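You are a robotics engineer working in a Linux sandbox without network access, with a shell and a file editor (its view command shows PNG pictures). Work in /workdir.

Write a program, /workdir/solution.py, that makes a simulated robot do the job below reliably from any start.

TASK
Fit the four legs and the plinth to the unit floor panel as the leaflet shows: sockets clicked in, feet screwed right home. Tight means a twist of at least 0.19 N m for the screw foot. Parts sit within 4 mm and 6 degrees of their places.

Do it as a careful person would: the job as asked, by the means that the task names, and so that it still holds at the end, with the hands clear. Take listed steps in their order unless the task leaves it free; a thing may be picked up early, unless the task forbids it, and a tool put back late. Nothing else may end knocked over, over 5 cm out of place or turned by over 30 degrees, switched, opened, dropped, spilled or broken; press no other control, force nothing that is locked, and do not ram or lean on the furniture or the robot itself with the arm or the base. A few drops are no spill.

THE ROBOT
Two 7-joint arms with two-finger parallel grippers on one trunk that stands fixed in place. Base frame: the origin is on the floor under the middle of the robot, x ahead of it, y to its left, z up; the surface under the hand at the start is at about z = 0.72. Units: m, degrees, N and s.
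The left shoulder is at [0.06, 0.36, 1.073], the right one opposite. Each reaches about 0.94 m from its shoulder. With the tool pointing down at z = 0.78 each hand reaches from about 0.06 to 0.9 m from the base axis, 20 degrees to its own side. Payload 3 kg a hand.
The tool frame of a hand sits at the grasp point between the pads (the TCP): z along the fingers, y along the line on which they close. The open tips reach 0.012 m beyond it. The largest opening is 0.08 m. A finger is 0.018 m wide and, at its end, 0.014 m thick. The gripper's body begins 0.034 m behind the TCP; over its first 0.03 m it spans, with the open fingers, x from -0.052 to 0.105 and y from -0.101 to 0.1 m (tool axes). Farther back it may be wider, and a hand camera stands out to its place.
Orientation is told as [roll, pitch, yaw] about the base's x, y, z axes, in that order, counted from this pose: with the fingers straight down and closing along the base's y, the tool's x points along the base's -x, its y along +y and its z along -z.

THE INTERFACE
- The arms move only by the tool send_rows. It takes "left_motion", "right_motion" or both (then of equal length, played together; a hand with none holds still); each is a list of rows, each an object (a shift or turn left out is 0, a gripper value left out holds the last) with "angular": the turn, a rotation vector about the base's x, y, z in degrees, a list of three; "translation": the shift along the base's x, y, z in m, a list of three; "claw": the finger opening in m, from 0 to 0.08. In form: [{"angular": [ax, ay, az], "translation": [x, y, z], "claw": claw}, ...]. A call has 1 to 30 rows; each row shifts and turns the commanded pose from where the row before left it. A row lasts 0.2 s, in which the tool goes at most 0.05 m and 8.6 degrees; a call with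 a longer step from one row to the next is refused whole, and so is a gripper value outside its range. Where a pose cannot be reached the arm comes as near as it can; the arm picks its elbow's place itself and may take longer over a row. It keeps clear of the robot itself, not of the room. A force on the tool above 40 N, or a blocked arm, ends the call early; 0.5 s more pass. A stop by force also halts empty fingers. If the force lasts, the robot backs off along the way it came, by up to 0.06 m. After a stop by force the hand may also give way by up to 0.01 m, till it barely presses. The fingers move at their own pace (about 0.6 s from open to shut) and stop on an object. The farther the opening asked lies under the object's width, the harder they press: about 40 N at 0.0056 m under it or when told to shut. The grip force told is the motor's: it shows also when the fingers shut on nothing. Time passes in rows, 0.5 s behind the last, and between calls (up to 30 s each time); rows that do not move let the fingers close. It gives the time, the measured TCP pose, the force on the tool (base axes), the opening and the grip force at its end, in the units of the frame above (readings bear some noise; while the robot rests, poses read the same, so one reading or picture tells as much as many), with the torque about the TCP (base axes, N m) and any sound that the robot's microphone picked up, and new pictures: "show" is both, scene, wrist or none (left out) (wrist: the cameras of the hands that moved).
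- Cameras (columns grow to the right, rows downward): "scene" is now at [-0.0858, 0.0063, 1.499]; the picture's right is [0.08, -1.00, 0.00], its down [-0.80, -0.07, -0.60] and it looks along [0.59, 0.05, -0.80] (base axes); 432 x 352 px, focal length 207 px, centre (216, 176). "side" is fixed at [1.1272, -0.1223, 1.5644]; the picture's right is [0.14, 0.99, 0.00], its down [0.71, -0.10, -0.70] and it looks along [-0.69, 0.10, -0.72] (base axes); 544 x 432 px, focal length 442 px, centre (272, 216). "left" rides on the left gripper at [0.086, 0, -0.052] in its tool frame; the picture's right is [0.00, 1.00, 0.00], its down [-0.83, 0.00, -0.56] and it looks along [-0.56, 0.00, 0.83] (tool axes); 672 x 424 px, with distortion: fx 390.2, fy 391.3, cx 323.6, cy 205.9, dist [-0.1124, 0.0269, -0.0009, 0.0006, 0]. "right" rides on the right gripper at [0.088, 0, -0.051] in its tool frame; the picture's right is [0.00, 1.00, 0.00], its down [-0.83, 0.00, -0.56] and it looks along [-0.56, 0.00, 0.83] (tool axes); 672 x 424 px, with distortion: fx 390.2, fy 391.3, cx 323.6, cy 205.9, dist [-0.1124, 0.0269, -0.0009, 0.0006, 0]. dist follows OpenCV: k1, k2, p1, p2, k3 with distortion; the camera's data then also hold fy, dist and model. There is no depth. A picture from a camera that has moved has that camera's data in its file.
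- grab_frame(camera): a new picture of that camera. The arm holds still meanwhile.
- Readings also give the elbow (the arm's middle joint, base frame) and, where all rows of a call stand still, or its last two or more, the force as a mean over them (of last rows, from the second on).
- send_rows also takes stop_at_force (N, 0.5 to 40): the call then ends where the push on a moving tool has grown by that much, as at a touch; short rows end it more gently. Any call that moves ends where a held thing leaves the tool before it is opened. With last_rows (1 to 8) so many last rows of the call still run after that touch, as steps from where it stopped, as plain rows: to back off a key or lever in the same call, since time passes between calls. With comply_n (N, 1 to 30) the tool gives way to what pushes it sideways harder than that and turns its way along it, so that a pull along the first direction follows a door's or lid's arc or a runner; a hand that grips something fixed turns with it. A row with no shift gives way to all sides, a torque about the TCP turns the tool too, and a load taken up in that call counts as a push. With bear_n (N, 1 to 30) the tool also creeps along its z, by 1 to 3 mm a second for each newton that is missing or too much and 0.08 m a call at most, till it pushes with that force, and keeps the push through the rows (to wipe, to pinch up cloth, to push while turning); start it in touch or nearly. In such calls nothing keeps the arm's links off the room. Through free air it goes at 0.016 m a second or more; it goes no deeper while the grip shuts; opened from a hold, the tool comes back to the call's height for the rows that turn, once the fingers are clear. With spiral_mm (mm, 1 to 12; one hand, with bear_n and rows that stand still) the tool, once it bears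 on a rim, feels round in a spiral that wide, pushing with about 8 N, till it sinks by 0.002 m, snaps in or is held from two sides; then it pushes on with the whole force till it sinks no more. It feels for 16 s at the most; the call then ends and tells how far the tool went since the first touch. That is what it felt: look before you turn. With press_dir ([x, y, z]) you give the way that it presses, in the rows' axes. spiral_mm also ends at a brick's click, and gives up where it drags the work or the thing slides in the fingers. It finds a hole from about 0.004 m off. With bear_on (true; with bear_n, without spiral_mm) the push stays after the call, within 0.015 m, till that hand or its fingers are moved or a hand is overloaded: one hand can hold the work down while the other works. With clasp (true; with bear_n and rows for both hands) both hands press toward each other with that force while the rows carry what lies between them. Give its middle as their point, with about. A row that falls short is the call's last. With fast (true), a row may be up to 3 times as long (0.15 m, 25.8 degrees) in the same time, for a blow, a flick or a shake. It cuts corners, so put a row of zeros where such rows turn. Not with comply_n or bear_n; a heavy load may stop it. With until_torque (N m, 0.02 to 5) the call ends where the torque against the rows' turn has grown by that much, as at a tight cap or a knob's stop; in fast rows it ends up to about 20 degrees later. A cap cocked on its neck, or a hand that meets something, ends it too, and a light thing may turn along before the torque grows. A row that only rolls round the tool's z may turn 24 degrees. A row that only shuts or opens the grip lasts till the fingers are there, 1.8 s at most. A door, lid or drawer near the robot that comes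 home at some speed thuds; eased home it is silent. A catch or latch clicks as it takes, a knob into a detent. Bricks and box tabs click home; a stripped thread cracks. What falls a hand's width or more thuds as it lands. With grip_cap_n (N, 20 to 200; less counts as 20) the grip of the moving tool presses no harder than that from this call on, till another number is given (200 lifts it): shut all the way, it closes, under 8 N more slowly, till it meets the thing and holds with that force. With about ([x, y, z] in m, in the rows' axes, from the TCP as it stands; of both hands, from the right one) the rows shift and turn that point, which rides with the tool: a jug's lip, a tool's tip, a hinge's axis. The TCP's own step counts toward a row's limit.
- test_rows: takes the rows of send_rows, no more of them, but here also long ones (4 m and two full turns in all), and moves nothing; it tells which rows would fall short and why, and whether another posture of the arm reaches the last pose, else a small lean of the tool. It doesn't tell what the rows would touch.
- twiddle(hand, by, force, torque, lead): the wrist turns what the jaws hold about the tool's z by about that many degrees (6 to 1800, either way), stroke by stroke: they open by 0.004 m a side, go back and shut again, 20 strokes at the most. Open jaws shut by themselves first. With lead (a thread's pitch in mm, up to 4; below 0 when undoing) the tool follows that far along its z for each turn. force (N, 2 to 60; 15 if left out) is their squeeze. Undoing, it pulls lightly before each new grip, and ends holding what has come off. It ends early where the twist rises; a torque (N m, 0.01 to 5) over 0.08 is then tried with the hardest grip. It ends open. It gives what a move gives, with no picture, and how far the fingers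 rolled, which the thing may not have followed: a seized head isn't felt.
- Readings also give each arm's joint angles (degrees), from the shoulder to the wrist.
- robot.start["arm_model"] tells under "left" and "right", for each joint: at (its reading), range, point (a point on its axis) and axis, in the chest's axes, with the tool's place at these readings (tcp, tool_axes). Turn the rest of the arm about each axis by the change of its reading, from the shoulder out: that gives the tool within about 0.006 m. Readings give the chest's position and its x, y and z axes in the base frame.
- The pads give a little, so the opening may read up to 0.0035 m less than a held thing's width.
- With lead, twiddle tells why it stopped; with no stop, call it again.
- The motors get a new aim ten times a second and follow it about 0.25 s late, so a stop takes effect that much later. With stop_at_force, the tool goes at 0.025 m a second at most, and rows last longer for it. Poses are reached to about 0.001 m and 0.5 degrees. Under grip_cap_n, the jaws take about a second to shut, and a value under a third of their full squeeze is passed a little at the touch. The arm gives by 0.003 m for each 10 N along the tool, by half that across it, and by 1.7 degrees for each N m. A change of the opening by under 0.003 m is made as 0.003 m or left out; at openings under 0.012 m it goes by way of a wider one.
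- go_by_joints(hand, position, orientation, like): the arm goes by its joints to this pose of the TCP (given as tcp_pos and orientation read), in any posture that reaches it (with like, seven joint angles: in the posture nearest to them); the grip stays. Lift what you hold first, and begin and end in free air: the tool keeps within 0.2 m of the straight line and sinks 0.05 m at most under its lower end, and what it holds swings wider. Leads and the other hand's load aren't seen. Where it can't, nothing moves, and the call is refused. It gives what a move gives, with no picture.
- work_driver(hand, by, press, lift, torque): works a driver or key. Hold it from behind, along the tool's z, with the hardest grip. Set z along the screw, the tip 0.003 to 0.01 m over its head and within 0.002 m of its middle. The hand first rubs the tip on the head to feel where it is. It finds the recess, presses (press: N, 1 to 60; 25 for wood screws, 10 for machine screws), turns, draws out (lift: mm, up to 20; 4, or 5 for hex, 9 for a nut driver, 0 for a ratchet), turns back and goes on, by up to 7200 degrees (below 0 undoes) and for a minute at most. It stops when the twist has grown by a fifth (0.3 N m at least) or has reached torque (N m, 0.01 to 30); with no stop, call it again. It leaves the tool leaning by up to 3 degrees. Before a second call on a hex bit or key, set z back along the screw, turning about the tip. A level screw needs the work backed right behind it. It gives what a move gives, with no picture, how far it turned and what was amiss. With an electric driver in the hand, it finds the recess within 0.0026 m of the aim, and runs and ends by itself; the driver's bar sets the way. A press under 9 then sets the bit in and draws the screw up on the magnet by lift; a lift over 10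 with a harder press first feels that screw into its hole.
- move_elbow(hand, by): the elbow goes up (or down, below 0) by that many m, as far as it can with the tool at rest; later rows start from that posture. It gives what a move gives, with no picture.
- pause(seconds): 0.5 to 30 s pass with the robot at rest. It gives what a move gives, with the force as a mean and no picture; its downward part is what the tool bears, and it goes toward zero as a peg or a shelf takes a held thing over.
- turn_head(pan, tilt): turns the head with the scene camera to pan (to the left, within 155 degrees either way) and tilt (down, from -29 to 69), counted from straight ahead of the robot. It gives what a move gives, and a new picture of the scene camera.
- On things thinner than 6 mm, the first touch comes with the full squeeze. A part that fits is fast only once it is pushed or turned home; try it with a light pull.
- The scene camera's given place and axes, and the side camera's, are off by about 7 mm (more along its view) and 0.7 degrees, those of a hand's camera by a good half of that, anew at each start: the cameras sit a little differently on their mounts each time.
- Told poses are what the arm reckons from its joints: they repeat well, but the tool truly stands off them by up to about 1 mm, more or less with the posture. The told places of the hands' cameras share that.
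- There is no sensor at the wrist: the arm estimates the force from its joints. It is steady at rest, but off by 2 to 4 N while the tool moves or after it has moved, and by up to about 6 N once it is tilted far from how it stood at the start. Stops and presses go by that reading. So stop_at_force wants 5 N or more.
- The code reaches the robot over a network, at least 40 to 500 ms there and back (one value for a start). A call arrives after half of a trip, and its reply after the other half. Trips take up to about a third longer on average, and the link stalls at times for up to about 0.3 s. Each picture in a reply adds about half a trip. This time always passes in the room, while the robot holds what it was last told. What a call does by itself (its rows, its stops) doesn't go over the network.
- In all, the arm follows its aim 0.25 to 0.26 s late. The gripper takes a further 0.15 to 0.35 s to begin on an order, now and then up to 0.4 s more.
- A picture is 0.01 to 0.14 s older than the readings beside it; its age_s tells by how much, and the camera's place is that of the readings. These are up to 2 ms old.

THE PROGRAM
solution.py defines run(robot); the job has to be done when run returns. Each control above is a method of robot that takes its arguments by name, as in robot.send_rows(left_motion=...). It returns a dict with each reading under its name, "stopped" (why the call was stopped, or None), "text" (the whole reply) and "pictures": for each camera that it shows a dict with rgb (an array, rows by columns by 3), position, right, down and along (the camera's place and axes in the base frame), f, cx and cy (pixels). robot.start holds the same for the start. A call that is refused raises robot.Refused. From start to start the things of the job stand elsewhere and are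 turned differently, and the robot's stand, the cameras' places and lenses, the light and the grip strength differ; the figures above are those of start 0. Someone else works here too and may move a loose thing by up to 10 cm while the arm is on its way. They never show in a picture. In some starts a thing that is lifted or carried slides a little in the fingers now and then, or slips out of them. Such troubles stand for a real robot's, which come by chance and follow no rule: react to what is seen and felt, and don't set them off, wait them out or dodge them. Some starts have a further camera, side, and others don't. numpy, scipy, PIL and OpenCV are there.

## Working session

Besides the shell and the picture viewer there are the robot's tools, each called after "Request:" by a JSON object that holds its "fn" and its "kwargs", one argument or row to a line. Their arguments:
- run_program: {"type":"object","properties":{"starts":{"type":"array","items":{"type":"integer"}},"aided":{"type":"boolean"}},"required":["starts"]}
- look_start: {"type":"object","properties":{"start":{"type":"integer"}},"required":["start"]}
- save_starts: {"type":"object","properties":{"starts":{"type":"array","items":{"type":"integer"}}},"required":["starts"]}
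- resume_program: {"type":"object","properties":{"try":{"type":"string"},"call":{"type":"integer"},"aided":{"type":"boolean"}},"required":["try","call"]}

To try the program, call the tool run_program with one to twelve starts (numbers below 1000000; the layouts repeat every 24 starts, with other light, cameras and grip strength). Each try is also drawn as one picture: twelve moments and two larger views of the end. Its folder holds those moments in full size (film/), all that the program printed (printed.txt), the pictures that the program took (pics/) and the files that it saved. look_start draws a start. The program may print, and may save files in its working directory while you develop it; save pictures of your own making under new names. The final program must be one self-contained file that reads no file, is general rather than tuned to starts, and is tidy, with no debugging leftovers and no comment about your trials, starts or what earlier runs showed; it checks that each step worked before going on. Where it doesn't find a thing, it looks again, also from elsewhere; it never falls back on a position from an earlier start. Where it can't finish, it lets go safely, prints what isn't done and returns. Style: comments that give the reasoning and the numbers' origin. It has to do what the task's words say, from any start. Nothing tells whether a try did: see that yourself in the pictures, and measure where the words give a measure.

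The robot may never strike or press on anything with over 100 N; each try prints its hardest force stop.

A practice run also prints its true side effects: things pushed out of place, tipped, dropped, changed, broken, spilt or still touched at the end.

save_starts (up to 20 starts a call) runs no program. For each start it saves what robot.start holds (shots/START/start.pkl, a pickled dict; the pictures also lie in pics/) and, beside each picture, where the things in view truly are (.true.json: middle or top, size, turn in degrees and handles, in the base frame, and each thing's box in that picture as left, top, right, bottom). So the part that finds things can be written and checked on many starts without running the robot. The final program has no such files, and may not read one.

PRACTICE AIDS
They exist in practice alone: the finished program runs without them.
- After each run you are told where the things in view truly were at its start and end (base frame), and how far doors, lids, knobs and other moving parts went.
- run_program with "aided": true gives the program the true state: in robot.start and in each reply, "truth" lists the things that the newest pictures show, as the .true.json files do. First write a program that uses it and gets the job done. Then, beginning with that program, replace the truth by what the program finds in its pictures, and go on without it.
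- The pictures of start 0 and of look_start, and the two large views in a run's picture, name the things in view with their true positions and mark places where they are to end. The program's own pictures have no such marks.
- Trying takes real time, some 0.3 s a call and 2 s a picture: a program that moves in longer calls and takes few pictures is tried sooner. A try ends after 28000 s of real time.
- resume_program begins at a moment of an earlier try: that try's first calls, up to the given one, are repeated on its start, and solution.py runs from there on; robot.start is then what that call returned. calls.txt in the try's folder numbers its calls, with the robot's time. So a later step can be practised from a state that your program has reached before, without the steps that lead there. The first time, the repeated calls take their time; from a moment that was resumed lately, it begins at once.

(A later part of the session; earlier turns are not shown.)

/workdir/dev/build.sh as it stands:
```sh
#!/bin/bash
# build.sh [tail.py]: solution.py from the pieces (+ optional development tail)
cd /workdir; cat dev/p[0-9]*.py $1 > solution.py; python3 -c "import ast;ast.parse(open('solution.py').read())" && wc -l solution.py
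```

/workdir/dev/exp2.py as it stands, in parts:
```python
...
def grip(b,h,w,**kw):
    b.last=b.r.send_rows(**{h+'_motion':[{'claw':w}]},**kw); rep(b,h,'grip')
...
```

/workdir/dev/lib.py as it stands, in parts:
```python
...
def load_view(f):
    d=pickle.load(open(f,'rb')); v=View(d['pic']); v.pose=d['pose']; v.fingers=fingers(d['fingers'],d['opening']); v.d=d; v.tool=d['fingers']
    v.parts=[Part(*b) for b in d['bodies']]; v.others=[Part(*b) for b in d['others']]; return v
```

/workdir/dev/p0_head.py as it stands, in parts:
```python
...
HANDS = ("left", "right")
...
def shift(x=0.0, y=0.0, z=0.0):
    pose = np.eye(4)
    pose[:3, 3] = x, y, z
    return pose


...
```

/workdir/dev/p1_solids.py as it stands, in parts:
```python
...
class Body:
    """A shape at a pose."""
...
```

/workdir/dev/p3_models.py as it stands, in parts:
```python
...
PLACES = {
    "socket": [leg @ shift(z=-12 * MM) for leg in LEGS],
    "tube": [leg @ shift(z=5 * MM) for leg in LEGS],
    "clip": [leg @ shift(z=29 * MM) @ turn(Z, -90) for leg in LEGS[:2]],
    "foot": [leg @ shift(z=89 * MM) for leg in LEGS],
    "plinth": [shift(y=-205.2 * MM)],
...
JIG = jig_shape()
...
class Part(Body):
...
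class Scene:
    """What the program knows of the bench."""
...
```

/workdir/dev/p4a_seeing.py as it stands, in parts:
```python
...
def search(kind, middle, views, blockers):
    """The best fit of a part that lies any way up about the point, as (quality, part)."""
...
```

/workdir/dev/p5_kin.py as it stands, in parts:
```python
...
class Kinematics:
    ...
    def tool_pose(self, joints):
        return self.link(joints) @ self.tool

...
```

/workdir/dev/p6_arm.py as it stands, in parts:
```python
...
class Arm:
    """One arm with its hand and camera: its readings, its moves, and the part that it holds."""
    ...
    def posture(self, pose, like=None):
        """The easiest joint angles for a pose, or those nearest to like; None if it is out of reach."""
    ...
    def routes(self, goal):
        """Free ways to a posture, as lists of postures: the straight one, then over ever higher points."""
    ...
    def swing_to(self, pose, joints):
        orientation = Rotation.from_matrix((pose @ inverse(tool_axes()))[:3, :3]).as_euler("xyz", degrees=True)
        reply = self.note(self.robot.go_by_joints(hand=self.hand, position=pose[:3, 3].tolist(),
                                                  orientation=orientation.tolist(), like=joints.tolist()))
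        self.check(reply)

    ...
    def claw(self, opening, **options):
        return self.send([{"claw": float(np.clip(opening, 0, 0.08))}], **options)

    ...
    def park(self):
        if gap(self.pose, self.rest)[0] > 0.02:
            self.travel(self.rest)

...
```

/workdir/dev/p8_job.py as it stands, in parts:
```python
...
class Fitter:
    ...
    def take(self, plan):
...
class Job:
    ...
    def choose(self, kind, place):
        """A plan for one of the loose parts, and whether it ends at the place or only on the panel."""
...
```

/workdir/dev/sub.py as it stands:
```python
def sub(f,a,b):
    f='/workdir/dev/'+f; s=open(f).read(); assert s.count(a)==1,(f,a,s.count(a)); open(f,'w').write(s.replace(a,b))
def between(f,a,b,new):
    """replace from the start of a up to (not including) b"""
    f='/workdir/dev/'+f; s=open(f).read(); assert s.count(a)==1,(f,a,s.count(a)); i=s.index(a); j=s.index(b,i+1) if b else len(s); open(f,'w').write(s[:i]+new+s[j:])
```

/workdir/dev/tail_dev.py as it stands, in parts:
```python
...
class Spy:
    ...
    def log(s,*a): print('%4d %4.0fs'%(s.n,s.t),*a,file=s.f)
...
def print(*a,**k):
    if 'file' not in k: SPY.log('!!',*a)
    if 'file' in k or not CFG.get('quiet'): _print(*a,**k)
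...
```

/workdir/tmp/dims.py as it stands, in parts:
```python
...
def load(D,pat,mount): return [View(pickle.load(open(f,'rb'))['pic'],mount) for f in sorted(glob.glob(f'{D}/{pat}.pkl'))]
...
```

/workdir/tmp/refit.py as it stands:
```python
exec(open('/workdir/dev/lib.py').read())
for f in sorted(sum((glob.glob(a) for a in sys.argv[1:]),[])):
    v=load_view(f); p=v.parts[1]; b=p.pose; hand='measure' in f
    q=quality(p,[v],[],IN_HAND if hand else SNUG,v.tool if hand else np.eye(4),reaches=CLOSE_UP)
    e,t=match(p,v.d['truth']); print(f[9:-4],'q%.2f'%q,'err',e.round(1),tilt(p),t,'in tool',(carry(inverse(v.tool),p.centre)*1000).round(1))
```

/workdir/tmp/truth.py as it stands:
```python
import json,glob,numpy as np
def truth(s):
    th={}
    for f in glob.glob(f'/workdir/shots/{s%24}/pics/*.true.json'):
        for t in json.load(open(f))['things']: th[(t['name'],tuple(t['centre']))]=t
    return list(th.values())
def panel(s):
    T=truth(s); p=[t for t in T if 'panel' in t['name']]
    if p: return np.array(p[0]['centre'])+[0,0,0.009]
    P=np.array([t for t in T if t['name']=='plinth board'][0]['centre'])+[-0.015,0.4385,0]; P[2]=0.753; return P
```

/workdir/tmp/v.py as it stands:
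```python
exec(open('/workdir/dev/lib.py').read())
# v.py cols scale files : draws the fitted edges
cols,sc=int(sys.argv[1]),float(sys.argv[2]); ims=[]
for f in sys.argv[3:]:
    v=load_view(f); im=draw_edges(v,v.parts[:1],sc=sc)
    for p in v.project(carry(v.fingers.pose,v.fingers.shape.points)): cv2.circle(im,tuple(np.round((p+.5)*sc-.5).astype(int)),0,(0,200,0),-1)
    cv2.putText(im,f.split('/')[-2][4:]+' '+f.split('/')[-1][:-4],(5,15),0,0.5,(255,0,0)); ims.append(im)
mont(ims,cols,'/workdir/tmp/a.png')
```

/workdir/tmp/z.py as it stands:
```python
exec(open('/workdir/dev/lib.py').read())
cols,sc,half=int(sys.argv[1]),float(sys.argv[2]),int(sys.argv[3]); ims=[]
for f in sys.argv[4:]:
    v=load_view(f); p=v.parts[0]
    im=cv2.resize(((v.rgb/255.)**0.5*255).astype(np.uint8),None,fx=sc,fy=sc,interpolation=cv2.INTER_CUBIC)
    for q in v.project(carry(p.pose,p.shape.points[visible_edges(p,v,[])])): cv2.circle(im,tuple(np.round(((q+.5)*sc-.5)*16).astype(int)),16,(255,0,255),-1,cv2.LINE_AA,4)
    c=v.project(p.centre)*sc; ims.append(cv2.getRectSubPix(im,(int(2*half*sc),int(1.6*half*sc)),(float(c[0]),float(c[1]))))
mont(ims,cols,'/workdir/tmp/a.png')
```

```bash
cd /workdir
cat > tmp/sum.py <<'E'
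import sys,re,glob
for d in sorted(sum((glob.glob(a) for a in sys.argv[1:]),[])):
    L=open(d+'/log.txt').read().split('\n'); o=[]; cur=None; notes=[]
    for l in L:
        m=re.search(r'== FIT (\w+) (\d)',l)
        if m: cur=[m[1][0]+m[2],0,0,'']; o.append(cur)
        elif cur:
            if ' lowered' in l: cur[1]+=1
            if '. spiral' in l: cur[2]+=1
            if 'VIA' in l: cur[3]+='v'
            if 'survey' in l: cur[3]+='S'
        if '!!' in l or 'REFUSED' in l or 'Error' in l or 'thud' in l or 'above 40' in l or 'crack' in l or ('get_bearings' in l and '{}' not in l): notes.append('    '+(cur[0] if cur else '')+' '+re.sub(r'\s+',' ',l.replace('Trying again: ',''))[:130])
    print(d[5:],' '.join(c[0]+(':%d'%c[1] if c[1]!=1 else '')+('@'*c[2])+c[3] for c in o)); 
    if notes: print('\n'.join(notes[:14]))
E
python3 tmp/sum.py 'runs/015*'; awk '/FIT tube 2/,0' runs/015_start10/log.txt | grep -v 'homed\|taken' | cut -c1-150 | head -120
```

```text
015_start0 s0 s1 s2@ s3 t2 t3 t0 t1 c0:2 c1 f2 f3:2
    f3  347 634s !! the foot is not seen in the hand.
    f3  376 685s !! the foot is not seen in the hand.
    f3  405 741s !! the foot is not seen in the hand.
    f3  409 746s !! Stopping: the foot is not seen in the hand.
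015_start10 s0@ s1 s2 s3 t2 t3 t0 t1@ c0:2 c1:2v f2 f3 f0:2 f1 p0
    f0  440 801s !! the foot is not seen in the hand.
015_start14 s0@ s1 s2 s3 t2 t3 t0 t1:2@ c0:2v c1:21 f2 f3 f0 f1:2 p0:2v
    s3  140 232s REFUSED go_by_joints it found no way there; nothing moved
    s3  142 234s REFUSED go_by_joints it found no way there; nothing moved
    s3  144 235s REFUSED go_by_joints it found no way there; nothing moved
    c1  407 708s !! the clip does not go in.
    f1  652 1158s !! the foot is not seen in the hand.
015_start19 s0 s1 s2@ s3@ t2 t3@ t0@ t1@ c0:10v
    c0  259 483s REFUSED go_by_joints it found no way there; nothing moved
    c0  260 483s REFUSED go_by_joints it found no way there; nothing moved
    c0  262 484s REFUSED go_by_joints it found no way there; nothing moved
    c0  264 486s REFUSED go_by_joints it found no way there; nothing moved
    c0  264 486s !! the left hand found no free way.
    c0  291 533s REFUSED go_by_joints it found no way there; nothing moved
    c0  293 535s REFUSED go_by_joints it found no way there; nothing moved
    c0  295 536s REFUSED go_by_joints it found no way there; nothing moved
    c0  297 537s REFUSED go_by_joints it found no way there; nothing moved
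    c0  297 537s !! the left hand found no free way.
    c0  323 581s REFUSED go_by_joints it found no way there; nothing moved
    c0  325 583s REFUSED go_by_joints it found no way there; nothing moved
    c0  327 584s REFUSED go_by_joints it found no way there; nothing moved
    c0  329 585s REFUSED go_by_joints it found no way there; nothing moved
015_start6 s0 s1@ s2@ s3@ t2 t3:2@@ t0 t1 c0:10v
    c0  269 502s REFUSED go_by_joints it found no way there; nothing moved
    c0  271 504s REFUSED go_by_joints it found no way there; nothing moved
    c0  273 505s REFUSED go_by_joints it found no way there; nothing moved
    c0  275 507s REFUSED go_by_joints it found no way there; nothing moved
    c0  275 507s !! the right hand found no free way.
    c0  307 563s REFUSED go_by_joints it found no way there; nothing moved
    c0  309 564s REFUSED go_by_joints it found no way there; nothing moved
    c0  311 566s REFUSED go_by_joints it found no way there; nothing moved
    c0  313 567s REFUSED go_by_joints it found no way there; nothing moved
    c0  313 567s !! the right hand found no free way.
    c0  345 622s REFUSED go_by_joints it found no way there; nothing moved
    c0  347 624s REFUSED go_by_joints it found no way there; nothing moved
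    c0  349 625s REFUSED go_by_joints it found no way there; nothing moved
    c0  351 626s REFUSED go_by_joints it found no way there; nothing moved
 145  258s == FIT tube 2 real 337
 145  258s   plan left direct from [-133.7 -266.4   38.3] tilt 0 tool 0/0 c0.1 w27
 148  265s    come_to tube q0.70 moved [-1.4 -0.5 -0.8] [ 0.1 -0.2 -1.8] err[-0.1  0.   0.2] tilt 0/0
 156  277s    measure tube q0.73 moved [-0.1  0.3  0.9] [ 0.2 -0.4  0.7] err[-0.1  0.2  1.4] tilt 1/1
 156  277s    sight [ 0.5  0.3 -0.2] hold [-0.3 -0.2 88.3]
 160  286s    lowered False [ 0.1 -0.6  3.9] [ 0.   0.2 -0.2]
 160  286s    let_in tube True 1 [-0.2 -0.6  1.9] [ 0.   0.2 -0.2]
 163  290s    attempt tube q0.68 moved [ 0.1 -0.   0.8] [-0.1 -0.1 -0.6] err[-0.3  0.4  0.4] tilt 0/1
 163  290s == FIT tube 3 real 375
 163  290s   plan left direct from [ -89.9 -285.6   38.2] tilt 0 tool 0/0 c0.1 w27
 166  298s    come_to tube q0.65 moved [-0.7 -0.6 -0.9] [ 0.4  0.3 -4.7] err[ 0.6 -0.2 -0.1] tilt 0/0
 173  310s    measure tube q0.72 moved [-0.6 -0.1  0.7] [-0.2 -0.7  2.8] err[-0.7 -0.1  1. ] tilt 1/0
 173  310s    sight [ 0.6 -0.6 -0.1] hold [ 0.4  0.3 86.9]
 177  319s    lowered False [0.  0.3 3. ] [-0.2  0.1  0.1]
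 177  319s    let_in tube True 1 [-0.1  0.1  1. ] [-0.2  0.1  0.1]
 180  324s    attempt tube q0.65 moved [-0.   0.2 -0.3] [ 0.1  0.2 -0.6] err[-0.3 -0.4 -0.7] tilt 0/0
 180  324s == FIT tube 0 real 412
 180  324s   plan right direct from [  60.  -285.4   38.5] tilt 0 tool 0/0 c0.0 w27
 184  333s    come_to tube q0.69 moved [0.1 0.3 0.2] [ 0.  -0.7 -0.3] err[1.3 1.  1.4] tilt 1/0
 191  344s    measure tube q0.72 moved [0.2 0.1 0.5] [-0.1 -0.2  1.4] err[0.7 1.3 2.2] tilt 0/0
 191  344s    sight [ 0.4 -0.8  0. ] hold [-1.2  0.1 87.6]
 195  353s    lowered False [-0.3  0.2  3.5] [-0.3  0.2 -0.2]
 195  353s    let_in tube True 1 [-0.5 -0.2  1.5] [-0.3  0.2 -0.2]
 198  358s    attempt tube q0.67 moved [-0.8  0.1  0.6] [-0.3 -1.  -0.4] err[1.6 1.5 1.3] tilt 1/1
 198  358s == FIT tube 1 real 453
 198  358s   plan right direct from [ 135.1 -285.4   38.6] tilt 0 tool 0/0 c0.0 w27
 201  360s    come_to tube q0.67 moved [-0.1  0.2 -0.1] [ 0.1 -0.3 -1.5] err[1.1 0.9 1.2] tilt 1/0
 208  373s    measure tube q0.75 moved [ 0.4  0.1 -0.3] [ 0.1 -0.4  0.9] err[0.8 0.6 1. ] tilt 1/0
 208  373s    sight [ 0.5 -0.6 -0.1] hold [-0.6  0.4 88. ]
 212  378s    lowered False [ 0.1  0.2 25.3] [-0.  -0.1 -0.1]
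 213  387s     . spiral ['e first touch: [0.0002, -0.0036, 0.0002]'] it sank and bears again, or is held from two sides; the comm 
 213  387s    let_in tube True 1 [ 0.9 -1.   0.8] [ 1.7 -0.3 -1.4]
 216  392s    attempt tube q0.66 moved [ 0.4 -0.2  0.4] [ 0.2 -0.5 -1.4] err[0.9 1.2 1. ] tilt 1/0
 216  392s == FIT clip 0 real 512
 216  392s   plan left direct from [123.  389.4  -8.9] tilt 0 tool 60/60 c10.8 w38
 220  401s    come_to clip q0.78 moved [ 0.  -0.   0.6] [ 0.3  0.2 -0.1] err[0.6 0.5 0.4] tilt 0/0
 228  414s    measure clip q0.73 moved [ 0.3 -0.5 -0.5] [0.4 0.1 0.7] err[-0.6 -0.3  0.3] tilt 0/0
 228  414s    sight [-0.1  1.3 -0. ] hold [-14.3  -0.2  13. ]
 232  419s    lowered False [ 0.2 -0.1 90.3] [-0.1 -0.2  0. ]
 233  420s    let_in clip False 1 [ 0.1 -0.2 92. ] [-0.1 -0.2  0. ]
 235  422s    measure clip q0.74 moved [-0.4 -0.6  0.4] [-0.1  0.  -0.1] err[ 0.2 -0.7  0.4] tilt 0/1
 235  422s    sight [-1.  -1.3  0.1] hold [-13.7   0.2  13.3]
 241  443s    lowered False [0.8 0.7 3.8] [-0.1  0.  -0. ]
 241  443s    let_in clip True 1 [0.8 0.6 1.9] [-0.1  0.  -0. ]
 244  447s    attempt clip q0.81 moved [1.4 1.2 2. ] [-0.1 -0.5 -0.2] err[-0.3  0.6  0.8] tilt 0/0
 244  447s == FIT clip 1 real 580
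 244  447s   plan left VIA from [175.3 255.4  -8.7] tilt 0 tool 0/0 c7.3 w38
 249  458s    come_to clip q0.77 moved [-0.6 -0.4  0.4] [ 0.  -0.4 -0.1] err[-0.5  0.2  0.4] tilt 1/0
 258  471s    measure clip q0.81 moved [-0.6 -0.  -0.4] [ 0.4 -0.7 -0.3] err[-0.3  0.1 -0.3] tilt 1/0
 260  476s    lowered True [ 0.4 -0.2  2.6] [ 0.1  0.  -0. ]
 272  494s    look_round missing {}
 272  494s   plan left direct from [ 0.7 14.8  8.6] tilt 0 tool 30/30 c5.2 w38
 276  502s    come_to clip q0.78 moved [-0.5 -0.2  1.5] [-0.4  0.3  0.1] err[ 0.1 -0.3  0.8] tilt 1/0
 284  516s    measure clip q0.78 moved [ 0.6  0.8 -0.3] [-0.2 -0.   0.4] err[-0.1  0.5 -0.2] tilt 0/0
 284  516s    sight [ 0.6 -0.3 -0. ] hold [ 6.9  0.5 30.4]
 290  536s    lowered True [-0.   0.1  3.8] [ 0.3 -0.1  0.3]
 290  536s    let_in clip True 1 [-0.1  0.3  1.9] [ 0.3 -0.1  0.3]
 293  541s    attempt clip q0.57 moved [-0.1 -0.3 -0.1] [ 0.3  0.3 -0.1] err[-0.2 -0.  -1.4] tilt 0/0
 293  541s == FIT foot 2 real 674
 293  541s   plan left direct from [-156.6 -336.2    7. ] tilt 1 tool 1/0 c0.1 w55
 297  548s    come_to foot q0.59 moved [-1.7 -0.7 -1.7] [ 0.6  0.5 -0.1] err[-0.1  0.  -1. ] tilt 1/0
 305  563s    measure foot q0.18 moved [-0.7  0.4  1.6] [ 0.3  0.4 -0.6] err[-1.3  0.5  1.5] tilt 0/0
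 305  563s    sight [ 0.5 -0.1  0. ] hold [ 1.3  0.6 44.8]
 309  572s    lowered True [ 0.3 -0.2  3. ] [-0.1 -0.2 -0.3]
 309  572s    let_in foot True 1 [ 0.4 -0.2 10. ] [-0.1 -0.2 -0.3]
 312  577s    attempt foot q0.71 moved [-0.  -0.2  0.2] [ 0.4  2.1 -0.2] err[-0.5 -0.2 -0.8] tilt 2/0
 312  577s    strokes [(270, 'left', 0)]
 315  581s    come_to foot q0.66 moved [ 0.1 -0.5 -0.6] [-1.9 -2.1  0.5] err[-0.4 -0.7 -1.4] tilt 1/0
 321  594s     . stroke 18  [(0.06, -0.1)] 
 326  606s     . stroke 18  [(0.14, -1.3)] 
 331  618s     . stroke 18  [(0.21, -0.6)] 
 336  630s     . stroke 18  [(0.22, -0.2)] 
 341  639s     . stroke 18 the torque grew by the amount  [(0.03, -0.6)] 
 356  652s    tighten True
 358  656s == FIT foot 3 real 845
 358  656s   plan right direct from [ 130.8 -362.4    9.5] tilt 1 tool 15/15 c1.8 w55
 363  667s    come_to foot q0.67 moved [ 0.5  0.  -0.9] [ 0.6 -0.5 -0.3] err[1.5 0.8 0.3] tilt 0/0
 371  681s    measure foot q0.18 moved [0.2 0.8 1.2] [ 1.3  0.7 -0.3] err[-0.5  1.3  1.5] tilt 2/0
 371  681s    sight [-0.2 -0.3 -0. ] hold [10.5  0.7 42.9]
 375  689s    lowered True [-0.3  0.1  2.9] [0.3 0.3 0. ]
 375  689s    let_in foot True 1 [-0.5  0.3  9.9] [0.3 0.3 0. ]
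 378  694s    attempt foot q0.63 moved [ 0.4 -0.5  0. ] [-1.1  0.9 -0.1] err[-0.   1.3  1. ] tilt 1/0
 378  694s    strokes [(np.int64(150), 'right', 12), (np.int64(90), 'right', 12)]
 381  698s    come_to foot q0.61 moved [-1.1  0.3 -1.1] [0.1 0.  0.5] err[-1.2  1.6 -0.1] tilt 1/0
 387  708s     . stroke 10  [(0.1, -0.7)] 
 392  718s     . stroke 10  [(0.11, 2.0)] 
 397  727s     . stroke 10  [(0.15, 0.6)] 
 402  736s     . stroke 10  [(-0.03, 0.1)] 
 407  745s     . stroke 10  [(0.05, 1.4)] 
 412  755s     . stroke 10  [(0.15, 0.0)] 
 417  764s     . stroke 10  [(0.06, 0.9)] 
 422  772s     . stroke 10 the torque grew by the amount  [(-0.04, 1.6)] 
 428  778s    tighten True
 430  782s == FIT foot 0 real 1021
 430  782s   plan right direct from [ -32.8 -362.4    9.1] tilt 1 tool 1/0 c1.3 w55
 433  788s    come_to foot q0.61 moved [ 0.4 -0.8 -1.8] [ 0.3 -0.1  0.2] err[ 1.7 -0.2 -1. ] tilt 1/0
 440  801s    measure foot q0.12 moved [ 0.1 -0.1  1.8] [1.2 1.4 0.5] err[-0.2  2.3  0.8] tilt 2/0
 440  801s !! Trying again: the foot is not seen in the hand.
 444  806s    measure foot q0.21 moved [-1.  -0.6  2.6] [-0.1  0.1 -0.5] err[-0.1  0.5  1.7] tilt 0/0
 446  811s    lowered False [0.7 0.7 4.9] [0. 0. 0.]
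 460  835s    look_round missing {}
 460  835s   plan left direct from [-1.6 14.3 23.7] tilt 2 tool 13/15 c0.3 w55
 463  841s    come_to foot q0.53 moved [0.2 0.3 0.1] [ 0.8 -0.4 -0.4] err[-0.5  0.7 -0.4] tilt 2/0
 471  854s    measure foot q0.26 moved [0.1 0.3 0.3] [-0.2  0.3  0. ] err[-0.4  0.   0.2] tilt 0/0
 471  854s    sight [-0.4 -0.2 -0.1] hold [12.2  0.2 43.6]
 475  862s    lowered True [ 0.1 -0.   2.6] [-0.  -0.2  0.1]
 475  862s    let_in foot True 1 [ 0.2 -0.1  9.6] [-0.  -0.2  0.1]
 478  868s    attempt foot q0.63 moved [ 0.6  0.1 -0.1] [ 0.4  1.  -0.2] err[ 0.5 -0.  -0.2] tilt 1/0
 478  868s    strokes [(270, 'left', 0)]
 481  872s    come_to foot q0.69 moved [-0.8  0.1 -0.4] [-1.4  0.4 -0.2] err[-0.3  0.1 -0.6] tilt 2/0
 487  884s     . stroke 18  [(0.1, -1.2)] 
 492  896s     . stroke 18  [(0.35, -1.3)] 
 497  909s     . stroke 18  [(0.21, 0.0)] 
 502  921s     . stroke 18  [(0.59, -0.8)] 
 504  923s    tighten True
 506  928s == FIT foot 1 real 1204
 506  928s   plan right direct from [  48.8 -362.3    9.3] tilt 1 tool 1/0 c1.3 w55
 512  940s    come_to foot q0.60 moved [-0.  -0.3 -1.1] [ 1.  -0.3  0.1] err[ 1.   0.5 -0.1] tilt 0/0
 519  952s    measure foot q0.35 moved [ 0.6 -0.3  0.9] [-1.5 -0.2 -1. ] err[0.3 0.2 0.5] tilt 1/0
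 519  952s    sight [ 0.1 -0.3 -0. ] hold [-1.4 -0.2 44.9]
```

```bash
cd /workdir; grep -E '^ *(259|260|262|264)\b' runs/015_start19/calls.txt | cut -c1-330; grep -E '^ *(269|271|273)\b' runs/015_start6/calls.txt | cut -c1-330; grep -E '^ *(139|140|141|142|143|144|145|146|147)\b' runs/015_start14/calls.txt | cut -c1-330; awk '/FIT clip 0/,0' runs/015_start19/log.txt | head -20 | cut -c1-150;  python3 - <<'E'
import pickle
s=pickle.load(open('/workdir/shots/19/start.pkl','rb')); print(s['arm_model']['left']['range'], s['arm_model']['right']['range'])
E
python3 tmp/v.py 3 0.9 runs/015_start10/v0305* runs/015_start10/v0440* runs/015_start0/v0347* runs/015_start10/v0228* runs/015_start10/v0156* $(ls runs/015_start10/v*measure* | tail -1)
```

```text
259 484.1 s go_by_joints
260 485.8 s go_by_joints
262 491.8 s go_by_joints
264 493.0 s grab_frame
269 504.0 s go_by_joints
271 507.1 s go_by_joints
273 512.6 s go_by_joints
139 232.5 s send_rows
140 233.7 s go_by_joints
141 234.8 s go_by_joints
142 241.2 s go_by_joints
143 243.0 s go_by_joints
144 243.1 s grab_frame
145 244.4 s send_rows
146 245.4 s send_rows
147 246.4 s send_rows
 222  412s == FIT clip 0 real 602
 222  412s   plan left VIA from [124.8 314.4  -9.2] tilt 180 tool 15/15 c8.1 w38
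 227  428s    come_to clip q0.78 moved [-0.6 -0.6  0.7] [ 0.8 -0.2 -0.2] err[-1.  -0.7  0. ] tilt 180/0
 230  433s    homed True [-0.4 -0.6  0.8] [-0.4 -0.1 -0.3]
 232  437s    taken w37.1
 236  443s    measure clip q0.61 moved [ 0.2 -0.   0.4] [-0.3 -0.4  0.1] err[-0.4  0.7  0.7] tilt 179/1
 238  448s    lowered True [ 0.3 -0.1  2.5] [0.2 0.1 0. ]
 250  468s    look_round missing {}
 250  468s   plan left direct from [ 0.9 14.4  9.1] tilt 180 tool 30/30 c5.1 w38
 253  473s    come_to clip q0.70 moved [ 0.3 -0.2  1.6] [-1.   0.6  0. ] err[-0.2 -0.2  1.1] tilt 178/0
 256  478s    homed True [ 0.5 -0.3 -0.2] [ 0.  -0.1 -0. ]
 258  483s    taken w37.4
 259  483s REFUSED go_by_joints it found no way there; nothing moved
 260  483s REFUSED go_by_joints it found no way there; nothing moved
 262  484s REFUSED go_by_joints it found no way there; nothing moved
 264  486s REFUSED go_by_joints it found no way there; nothing moved
 264  486s !! Trying again: the left hand found no free way.
 268  493s    measure clip q0.60 moved [-0.2  0.  -0.6] [0.2 0.5 0.2] err[-0.8 -0.3  0.9] tilt 180/0
 270  498s    lowered False [0.8 0.  3.9] [0.  0.1 0. ]
 282  519s    look_round missing {}
[[-164.0, 164.0], [-99.0, 99.0], [-164.0, 164.0], [6.0, 174.0], [-164.0, 164.0], [-33.0, 179.0], [-209.0, 119.0]] [[-164.0, 164.0], [-99.0, 99.0], [-164.0, 164.0], [6.0, 174.0], [-164.0, 164.0], [-33.0, 179.0], [-209.0, 119.0]]
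```

View /workdir/tmp/a.png

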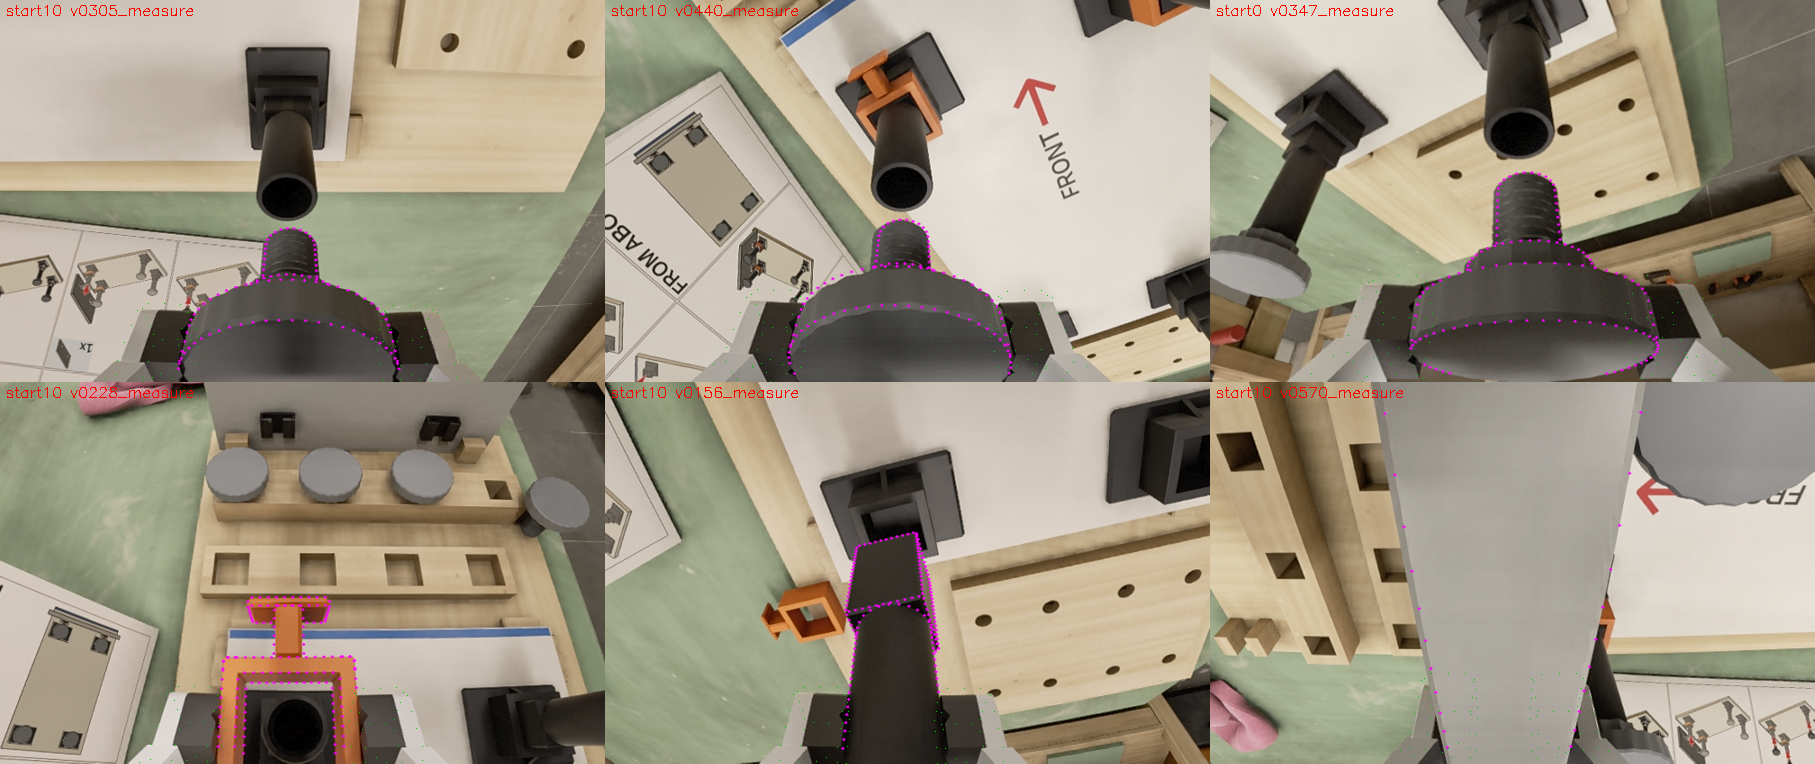

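```bash
cd /workdir; cat >> dev/lib.py <<'E'
def load_state(f):
    st=pickle.load(open(f,'rb')); sc=Scene(); sc.bench=st['bench']; sc.fixtures=[Body(JIG,sc.bench),Part('leaflet',st['leaflet'])]
    for k,pose,i in st['parts']:
        p=Part(k,pose); p.place=None if i is None else PLACES[k][i]; sc.parts.append(p)
    class R:
        start=st['start']
        class Refused(Exception): pass
    job=Job(R); sc.arms=job.scene.arms; job.scene=job.lookout.scene=job.fitter.scene=sc
    for a,(m,b) in zip(sc.arms,st['arms']): a.mount,a.bench,a.scene=m,b,sc; a.pose=a.rest; a.joints=a.posture(a.rest)
    return job
E
cat > tmp/r1.py <<'E'
exec(open('/workdir/dev/lib.py').read())
for s,vf in((19,'v0253_come_to'),(6,None)):
    job=load_state(f'runs/015_start{s}/state_clip0.pkl'); sc=job.scene
    vf=vf and f'runs/015_start{s}/{vf}.pkl' or [f for f in sorted(glob.glob(f'runs/015_start{s}/v026*come_to*'))][0]
    v=load_view(vf); sc.parts=[p for p in sc.parts if p.kind!='clip']+[p for p in v.others if p.kind=='clip']
    plan,d=job.choose('clip',PLACES['clip'][0]); print(plan.arm.hand,plan.take.above,plan.put.above,(plan.target@plan.grip.pose)[:3].round(2))
job=load_state(f'runs/015_start14/state_socket3.pkl'); plan,d=job.choose('socket',PLACES['socket'][3]); print(plan.take.behind,(plan.source@plan.grip.pose)[:3].round(2))
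E
python3 tmp/r1.py; grep -n -B3 -A8 'REFUSED' runs/015_start14/log.txt | head -30 | cut -c1-150
```

```text
right [15.15 47.21 16.13 89.76 23.89 48.72 70.  ] [ 32.    44.79  -4.71  74.77 -23.48  76.78 -53.  ] [[-0.   -1.   -0.    0.7 ]
 [-0.87  0.   -0.5  -0.1 ]
 [ 0.5   0.   -0.87  0.8 ]]
right [  39.46   58.17   -2.44   75.39   -8.69   16.84 -164.  ] [15.43 55.51  4.63 59.01 29.02 59.26 94.  ] [[-0.    1.   -0.    0.8 ]
 [ 0.87  0.    0.5  -0.04]
 [ 0.5   0.   -0.87  0.81]]
[ -47.4    58.16    9.14   72.11   22.31   87.31 -146.  ] [[ 0.09  0.99 -0.09  0.58]
 [ 0.67 -0.13 -0.73  0.64]
 [-0.73  0.   -0.68  0.75]]
45- 134  223s    come_to socket q0.48 moved [-0.7 -0.7  1. ] [-0.9  0.2 -0.1] err[ 0.7 -0.9  1.4] tilt 108/108
46- 137  228s    homed True [ 0.3  0.3 -0.6] [ 0.  -0.  -0.1]
47- 139  232s    taken w40.0
48: 140  232s REFUSED go_by_joints it found no way there; nothing moved
49: 142  234s REFUSED go_by_joints it found no way there; nothing moved
50: 144  235s REFUSED go_by_joints it found no way there; nothing moved
51- 147  243s    measure socket q0.53 moved [0.4 0.4 1. ] [-0.3 -1.   0.1] err[ 0.8  1.  -0.3] tilt 1/0
52- 147  243s    sight [-0.2  0.2  0.1] hold [-28.8  -0.8  23.9]
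53- 150  246s    homed True [-0.5  0.  -0.9] [-0.4 -0.   0.2]
54- 151  249s    lowered False [0.2 0.2 3.2] [ 0.1 -0.  -0. ]
55- 151  249s    let_in socket True 1 [0.3 0.3 7.2] [ 0.1 -0.  -0. ]
56- 152  252s     . send_rows  ['heard: snap']
57- 153  253s    click True
58- 156  258s    attempt socket q0.65 moved [ 0.1 -0.2 -0.3] [ 0.3  0.7 -0.1] err[ 0.7  0.5 -0.8] tilt 1/1
```

```bash
cd /workdir; cat > tmp/r1.py <<'E'
exec(open('/workdir/dev/lib.py').read())
job=load_state(f'runs/015_start19/state_clip0.pkl'); sc=job.scene
v=load_view('runs/015_start19/v0253_come_to.pkl'); sc.parts=[p for p in sc.parts if p.kind!='clip']+[p for p in v.others if p.kind=='clip']
print(v.tool[:3].round(2))
a=sc.arms[0]; sc.arms=[a]
plan,d=job.choose('clip',PLACES['clip'][0]); print(plan.arm.hand,plan.take.above,plan.put.above,(plan.source@plan.grip.pose)[:3].round(2),(plan.target@plan.grip.pose)[:3].round(2))
a.joints=plan.take.above; a.opening=0.037
R=list(itertools.islice(a.routes(plan.put.above),4))
for r in R: print(r)
pickle.dump((plan.take.above,plan.put.above),open('tmp/q.pkl','wb'))
E
python3 tmp/r1.py
cat > dev/tail_x.py <<'E'
import pickle
np.set_printoptions(precision=0,suppress=True,linewidth=200)
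def run(robot):
    sc=Scene(); arms=sc.arms=[Arm(robot,h,sc) for h in HANDS]; sc.fixtures=[Body(JIG,shift(0.623,0.037,0.753))]
    for a in arms: a.park()
    a=arms[0]; q0,q1=pickle.load(open('/workdir/tmp/q.pkl','rb')); K=a.kinematics
    def go(q,tag,pose=None):
        try: a.swing_to(K.tool_pose(q) if pose is None else pose,q); print(tag,'ok',q,a.joints-q)
        except robot.Refused as e: print(tag,'REF',q)
    go(q0,'start'); go(q1,'goal')
    for f in (0.25,0.5,0.75,0.9,1): go(q0+f*(q1-q0),f)
    go(q0,'back')
    for f in (0.5,1): go(q0+f*(q1-q0),f)
    a.park(); go(q1,'from park')
E
dev/build.sh dev/tail_x.py
```

```text
[[-0.43  0.87 -0.25  0.65]
 [ 0.76  0.5   0.43 -0.  ]
 [ 0.49 -0.   -0.87  0.83]]
left [ 34.99  56.58  -2.09  65.99 -11.01  84.37 -23.  ] [ 29.92  47.23   2.62  75.62  33.57  45.79 100.  ] [[-0.43  0.87 -0.25  0.64]
 [ 0.75  0.5   0.43  0.03]
 [ 0.49 -0.   -0.87  0.77]] [[-0.   -1.   -0.    0.7 ]
 [-0.87  0.   -0.5  -0.1 ]
 [ 0.5   0.   -0.87  0.8 ]]
[[ 28.05  41.     4.47  73.52  28.63  52.85 106.  ]
 [ 29.92  47.23   2.62  75.62  33.57  45.79 100.  ]]
[[ 30.46  38.29   0.27  67.95  29.33  60.85 109.  ]
 [ 29.92  47.23   2.62  75.62  33.57  45.79 100.  ]]
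[[ 33.99  53.    -0.38  66.33 -12.29  87.67 -23.  ]
 [ 28.05  41.     4.47  73.52  28.63  52.85 106.  ]
 [ 29.92  47.23   2.62  75.62  33.57  45.79 100.  ]]
[[ 38.08  49.56  -6.72  65.36  -8.02  91.79 -26.  ]
 [ 28.46  44.13   4.31  75.34  30.54  48.46 103.  ]
 [ 29.92  47.23   2.62  75.62  33.57  45.79 100.  ]]
1767 solution.py
```

Request:
{"fn": "run_program", "kwargs": {
  "starts": [19],
  "aided": true
}}

```text
start 19: the program ran to its end; ended at 40 s after 15 calls; force stops 0; side effects: none; picture: runs/016_start19/film.png
truly, at the start (base frame, m): leg tube middle [0.471, -0.231, 0.791], turned 175.0 degrees; leg tube middle [0.608, -0.248, 0.791], turned -90.0 degrees; leg tube middle [0.683, -0.248, 0.791], turned -90.0 degrees; leg tube middle [0.758, -0.248, 0.791], turned -90.0 degrees; plinth clip middle [0.736, 0.486, 0.745], turned 129.0 degrees; plinth clip middle [0.748, 0.351, 0.745], turned -92.0 degrees; plinth board middle [0.638, -0.402, 0.804], turned -90.0 degrees; leg socket middle [0.528, 0.427, 0.757], turned -90.0 degrees; screw foot middle [0.461, -0.331, 0.76], turned 60.0 degrees; leg socket middle [0.528, 0.332, 0.757], turned -90.0 degrees; screw foot middle [0.59, -0.325, 0.762], turned -90.0 degrees; leg socket middle [0.638, 0.427, 0.757], turned -90.0 degrees; screw foot middle [0.672, -0.325, 0.762], turned -90.0 degrees; leg socket middle [0.638, 0.332, 0.757], turned -90.0 degrees; screw foot middle [0.754, -0.325, 0.762], turned -90.0 degrees; unit floor panel middle [0.623, 0.037, 0.744], turned -90.0 degrees
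truly, at the end (base frame, m): leg tube middle [0.471, -0.231, 0.791], turned 175.0 degrees; leg tube middle [0.608, -0.248, 0.791], turned -90.0 degrees; leg tube middle [0.683, -0.248, 0.791], turned -90.0 degrees; leg tube middle [0.758, -0.248, 0.791], turned -90.0 degrees; plinth clip middle [0.736, 0.486, 0.745], turned 129.0 degrees; plinth clip middle [0.748, 0.351, 0.745], turned -92.0 degrees; plinth board middle [0.638, -0.402, 0.804], turned -90.0 degrees; leg socket middle [0.528, 0.427, 0.757], turned -90.0 degrees; screw foot middle [0.461, -0.331, 0.76], turned 60.0 degrees; leg socket middle [0.528, 0.332, 0.757], turned -90.0 degrees; screw foot middle [0.59, -0.325, 0.762], turned -90.0 degrees; leg socket middle [0.638, 0.427, 0.757], turned -90.0 degrees; screw foot middle [0.672, -0.325, 0.762], turned -90.0 degrees; leg socket middle [0.638, 0.332, 0.757], turned -90.0 degrees; screw foot middle [0.754, -0.325, 0.762], turned -90.0 degrees; unit floor panel middle [0.623, 0.037, 0.744], turned -90.0 degrees
start ok [ 35.  57.  -2.  66. -11.  84. -23.] [-1.  0.  1. -0. -1.  0.  1.]
goal ok [ 30.  47.   3.  76.  34.  46. 100.] [ 1.  0. -1. -0.  1.  1. -0.]
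0.25 ok [34. 54. -1. 68.  0. 75.  8.] [-1.  0.  1. -0. -1.  0.  0.]
0.5 ok [32. 52.  0. 71. 11. 65. 38.] [ 1. -0. -1.  0.  1.  0. -0.]
0.75 ok [31. 50.  1. 73. 22. 55. 69.] [ 1.  0. -2. -0.  1.  0. -0.]
0.9 ok [30. 48.  2. 75. 29. 50. 88.] [-0. -0.  0.  0. -0. -0.  0.]
1 ok [ 30.  47.   3.  76.  34.  46. 100.] [ 1.  0. -1. -0.  1.  1. -0.]
back ok [ 35.  57.  -2.  66. -11.  84. -23.] [-1.  0.  1. -0. -1.  0.  1.]
0.5 ok [32. 52.  0. 71. 11. 65. 38.] [ 0.  0.  0. -0. -0.  0.  0.]
1 ok [ 30.  47.   3.  76.  34.  46. 100.] [ 0. -0. -0.  0. -0. -0.  0.]
from park ok [ 30.  47.   3.  76.  34.  46. 100.] [-0.  0.  0.  0. -0. -0.  0.]
```

```bash
cd /workdir; python3 - <<'E'
exec(open('/workdir/dev/sub.py').read())
between('tail_x.py',"    go(q0,'start')",None,'''    V=np.array([[28.05,41,4.47,73.52,28.63,52.85,106],[30.46,38.29,0.27,67.95,29.33,60.85,109]])
    go(q0,'start'); go(V[0],'v0'); go(q0,'start'); go(V[1],'v1'); go(q0,'start')
    a.claw(0.037); go(V[0],'v0 closed'); go(q0,'start'); a.claw(0.08)
    for j in (103,106,109,112,115): go(np.r_[V[0][:6],j],j)
    go(q0,'start')
    for j in (-190,-195,-200,-205): go(np.r_[q0[:6],j],j)
    go(np.r_[q0[:6],100],'far')
''')
E
dev/build.sh dev/tail_x.py
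```

```text
1769 solution.py
```

Request:
{"fn": "run_program", "kwargs": {
  "starts": [19],
  "aided": true
}}

```text
start 19: the program ran to its end; ended at 61 s after 22 calls; force stops 0; side effects: none; picture: runs/017_start19/film.png
truly, at the start (base frame, m): leg tube middle [0.471, -0.231, 0.791], turned 175.0 degrees; leg tube middle [0.608, -0.248, 0.791], turned -90.0 degrees; leg tube middle [0.683, -0.248, 0.791], turned -90.0 degrees; leg tube middle [0.758, -0.248, 0.791], turned -90.0 degrees; plinth clip middle [0.736, 0.486, 0.745], turned 129.0 degrees; plinth clip middle [0.748, 0.351, 0.745], turned -92.0 degrees; plinth board middle [0.638, -0.402, 0.804], turned -90.0 degrees; leg socket middle [0.528, 0.427, 0.757], turned -90.0 degrees; screw foot middle [0.461, -0.331, 0.76], turned 60.0 degrees; leg socket middle [0.528, 0.332, 0.757], turned -90.0 degrees; screw foot middle [0.59, -0.325, 0.762], turned -90.0 degrees; leg socket middle [0.638, 0.427, 0.757], turned -90.0 degrees; screw foot middle [0.672, -0.325, 0.762], turned -90.0 degrees; leg socket middle [0.638, 0.332, 0.757], turned -90.0 degrees; screw foot middle [0.754, -0.325, 0.762], turned -90.0 degrees; unit floor panel middle [0.623, 0.037, 0.744], turned -90.0 degrees
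truly, at the end (base frame, m): leg tube middle [0.471, -0.231, 0.791], turned 175.0 degrees; leg tube middle [0.608, -0.248, 0.791], turned -90.0 degrees; leg tube middle [0.683, -0.248, 0.791], turned -90.0 degrees; leg tube middle [0.758, -0.248, 0.791], turned -90.0 degrees; plinth clip middle [0.736, 0.486, 0.745], turned 129.0 degrees; plinth clip middle [0.748, 0.351, 0.745], turned -92.0 degrees; plinth board middle [0.638, -0.402, 0.804], turned -90.0 degrees; leg socket middle [0.528, 0.427, 0.757], turned -90.0 degrees; screw foot middle [0.461, -0.331, 0.76], turned 60.0 degrees; leg socket middle [0.528, 0.332, 0.757], turned -90.0 degrees; screw foot middle [0.59, -0.325, 0.762], turned -90.0 degrees; leg socket middle [0.638, 0.427, 0.757], turned -90.0 degrees; screw foot middle [0.672, -0.325, 0.762], turned -90.0 degrees; leg socket middle [0.638, 0.332, 0.757], turned -90.0 degrees; screw foot middle [0.754, -0.325, 0.762], turned -90.0 degrees; unit floor panel middle [0.623, 0.037, 0.744], turned -90.0 degrees
start ok [ 35.  57.  -2.  66. -11.  84. -23.] [-1.  0.  2. -0. -2.  0.  1.]
v0 ok [ 28.  41.   4.  74.  29.  53. 106.] [ 0.  0. -0.  0.  1. -0. -0.]
start ok [ 35.  57.  -2.  66. -11.  84. -23.] [-1. -0.  2.  0. -2. -0.  1.]
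v1 ok [ 30.  38.   0.  68.  29.  61. 109.] [ 1.  0. -1. -1.  1.  1.  0.]
start ok [ 35.  57.  -2.  66. -11.  84. -23.] [-0.  0.  1.  0. -1.  0.  0.]
v0 closed ok [ 28.  41.   4.  74.  29.  53. 106.] [ 0.  0. -0. -0.  0. -0.  0.]
start ok [ 35.  57.  -2.  66. -11.  84. -23.] [-1.  0.  1. -0. -1.  0.  0.]
103 ok [ 28.  41.   4.  74.  29.  53. 103.] [ 1.  0. -1. -0.  1.  0. -0.]
106 ok [ 28.  41.   4.  74.  29.  53. 106.] [ 1.  0. -1. -0.  1.  0. -0.]
109 ok [ 28.  41.   4.  74.  29.  53. 109.] [ 1.  0. -2. -0.  1.  0. -1.]
112 ok [ 28.  41.   4.  74.  29.  53. 112.] [-0.  0.  0. -0. -0.  0.  0.]
115 ok [ 28.  41.   4.  74.  29.  53. 115.] [ 0.  0. -0. -0.  0.  0. -0.]
start ok [ 35.  57.  -2.  66. -11.  84. -23.] [-1.  0.  2. -0. -2.  0.  1.]
-190 ok [  35.   57.   -2.   66.  -11.   84. -190.] [-1.  0.  2. -0. -2.  0.  1.]
-195 ok [  35.   57.   -2.   66.  -11.   84. -195.] [-2.  0.  3. -0. -2.  0.  1.]
-200 ok [  35.   57.   -2.   66.  -11.   84. -200.] [-3.  0.  4. -0. -3.  0.  1.]
-205 ok [  35.   57.   -2.   66.  -11.   84. -205.] [-2.  0.  3. -1. -2.  1.  1.]
far ok [ 35.  57.  -2.  66. -11.  84. 100.] [ 1. -0. -1.  0.  1. -0. -0.]
```

```bash
cd /workdir; python3 tmp/z.py 3 3.0 100 runs/015_start10/v0148* runs/015_start10/v0163* runs/015_start10/v0220* runs/015_start10/v0249* runs/015_start10/v0297* runs/015_start10/v0312*  runs/015_start10/v0244* runs/015_start10/v0363* runs/015_start10/v0276*
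```

```text
(no output)
```

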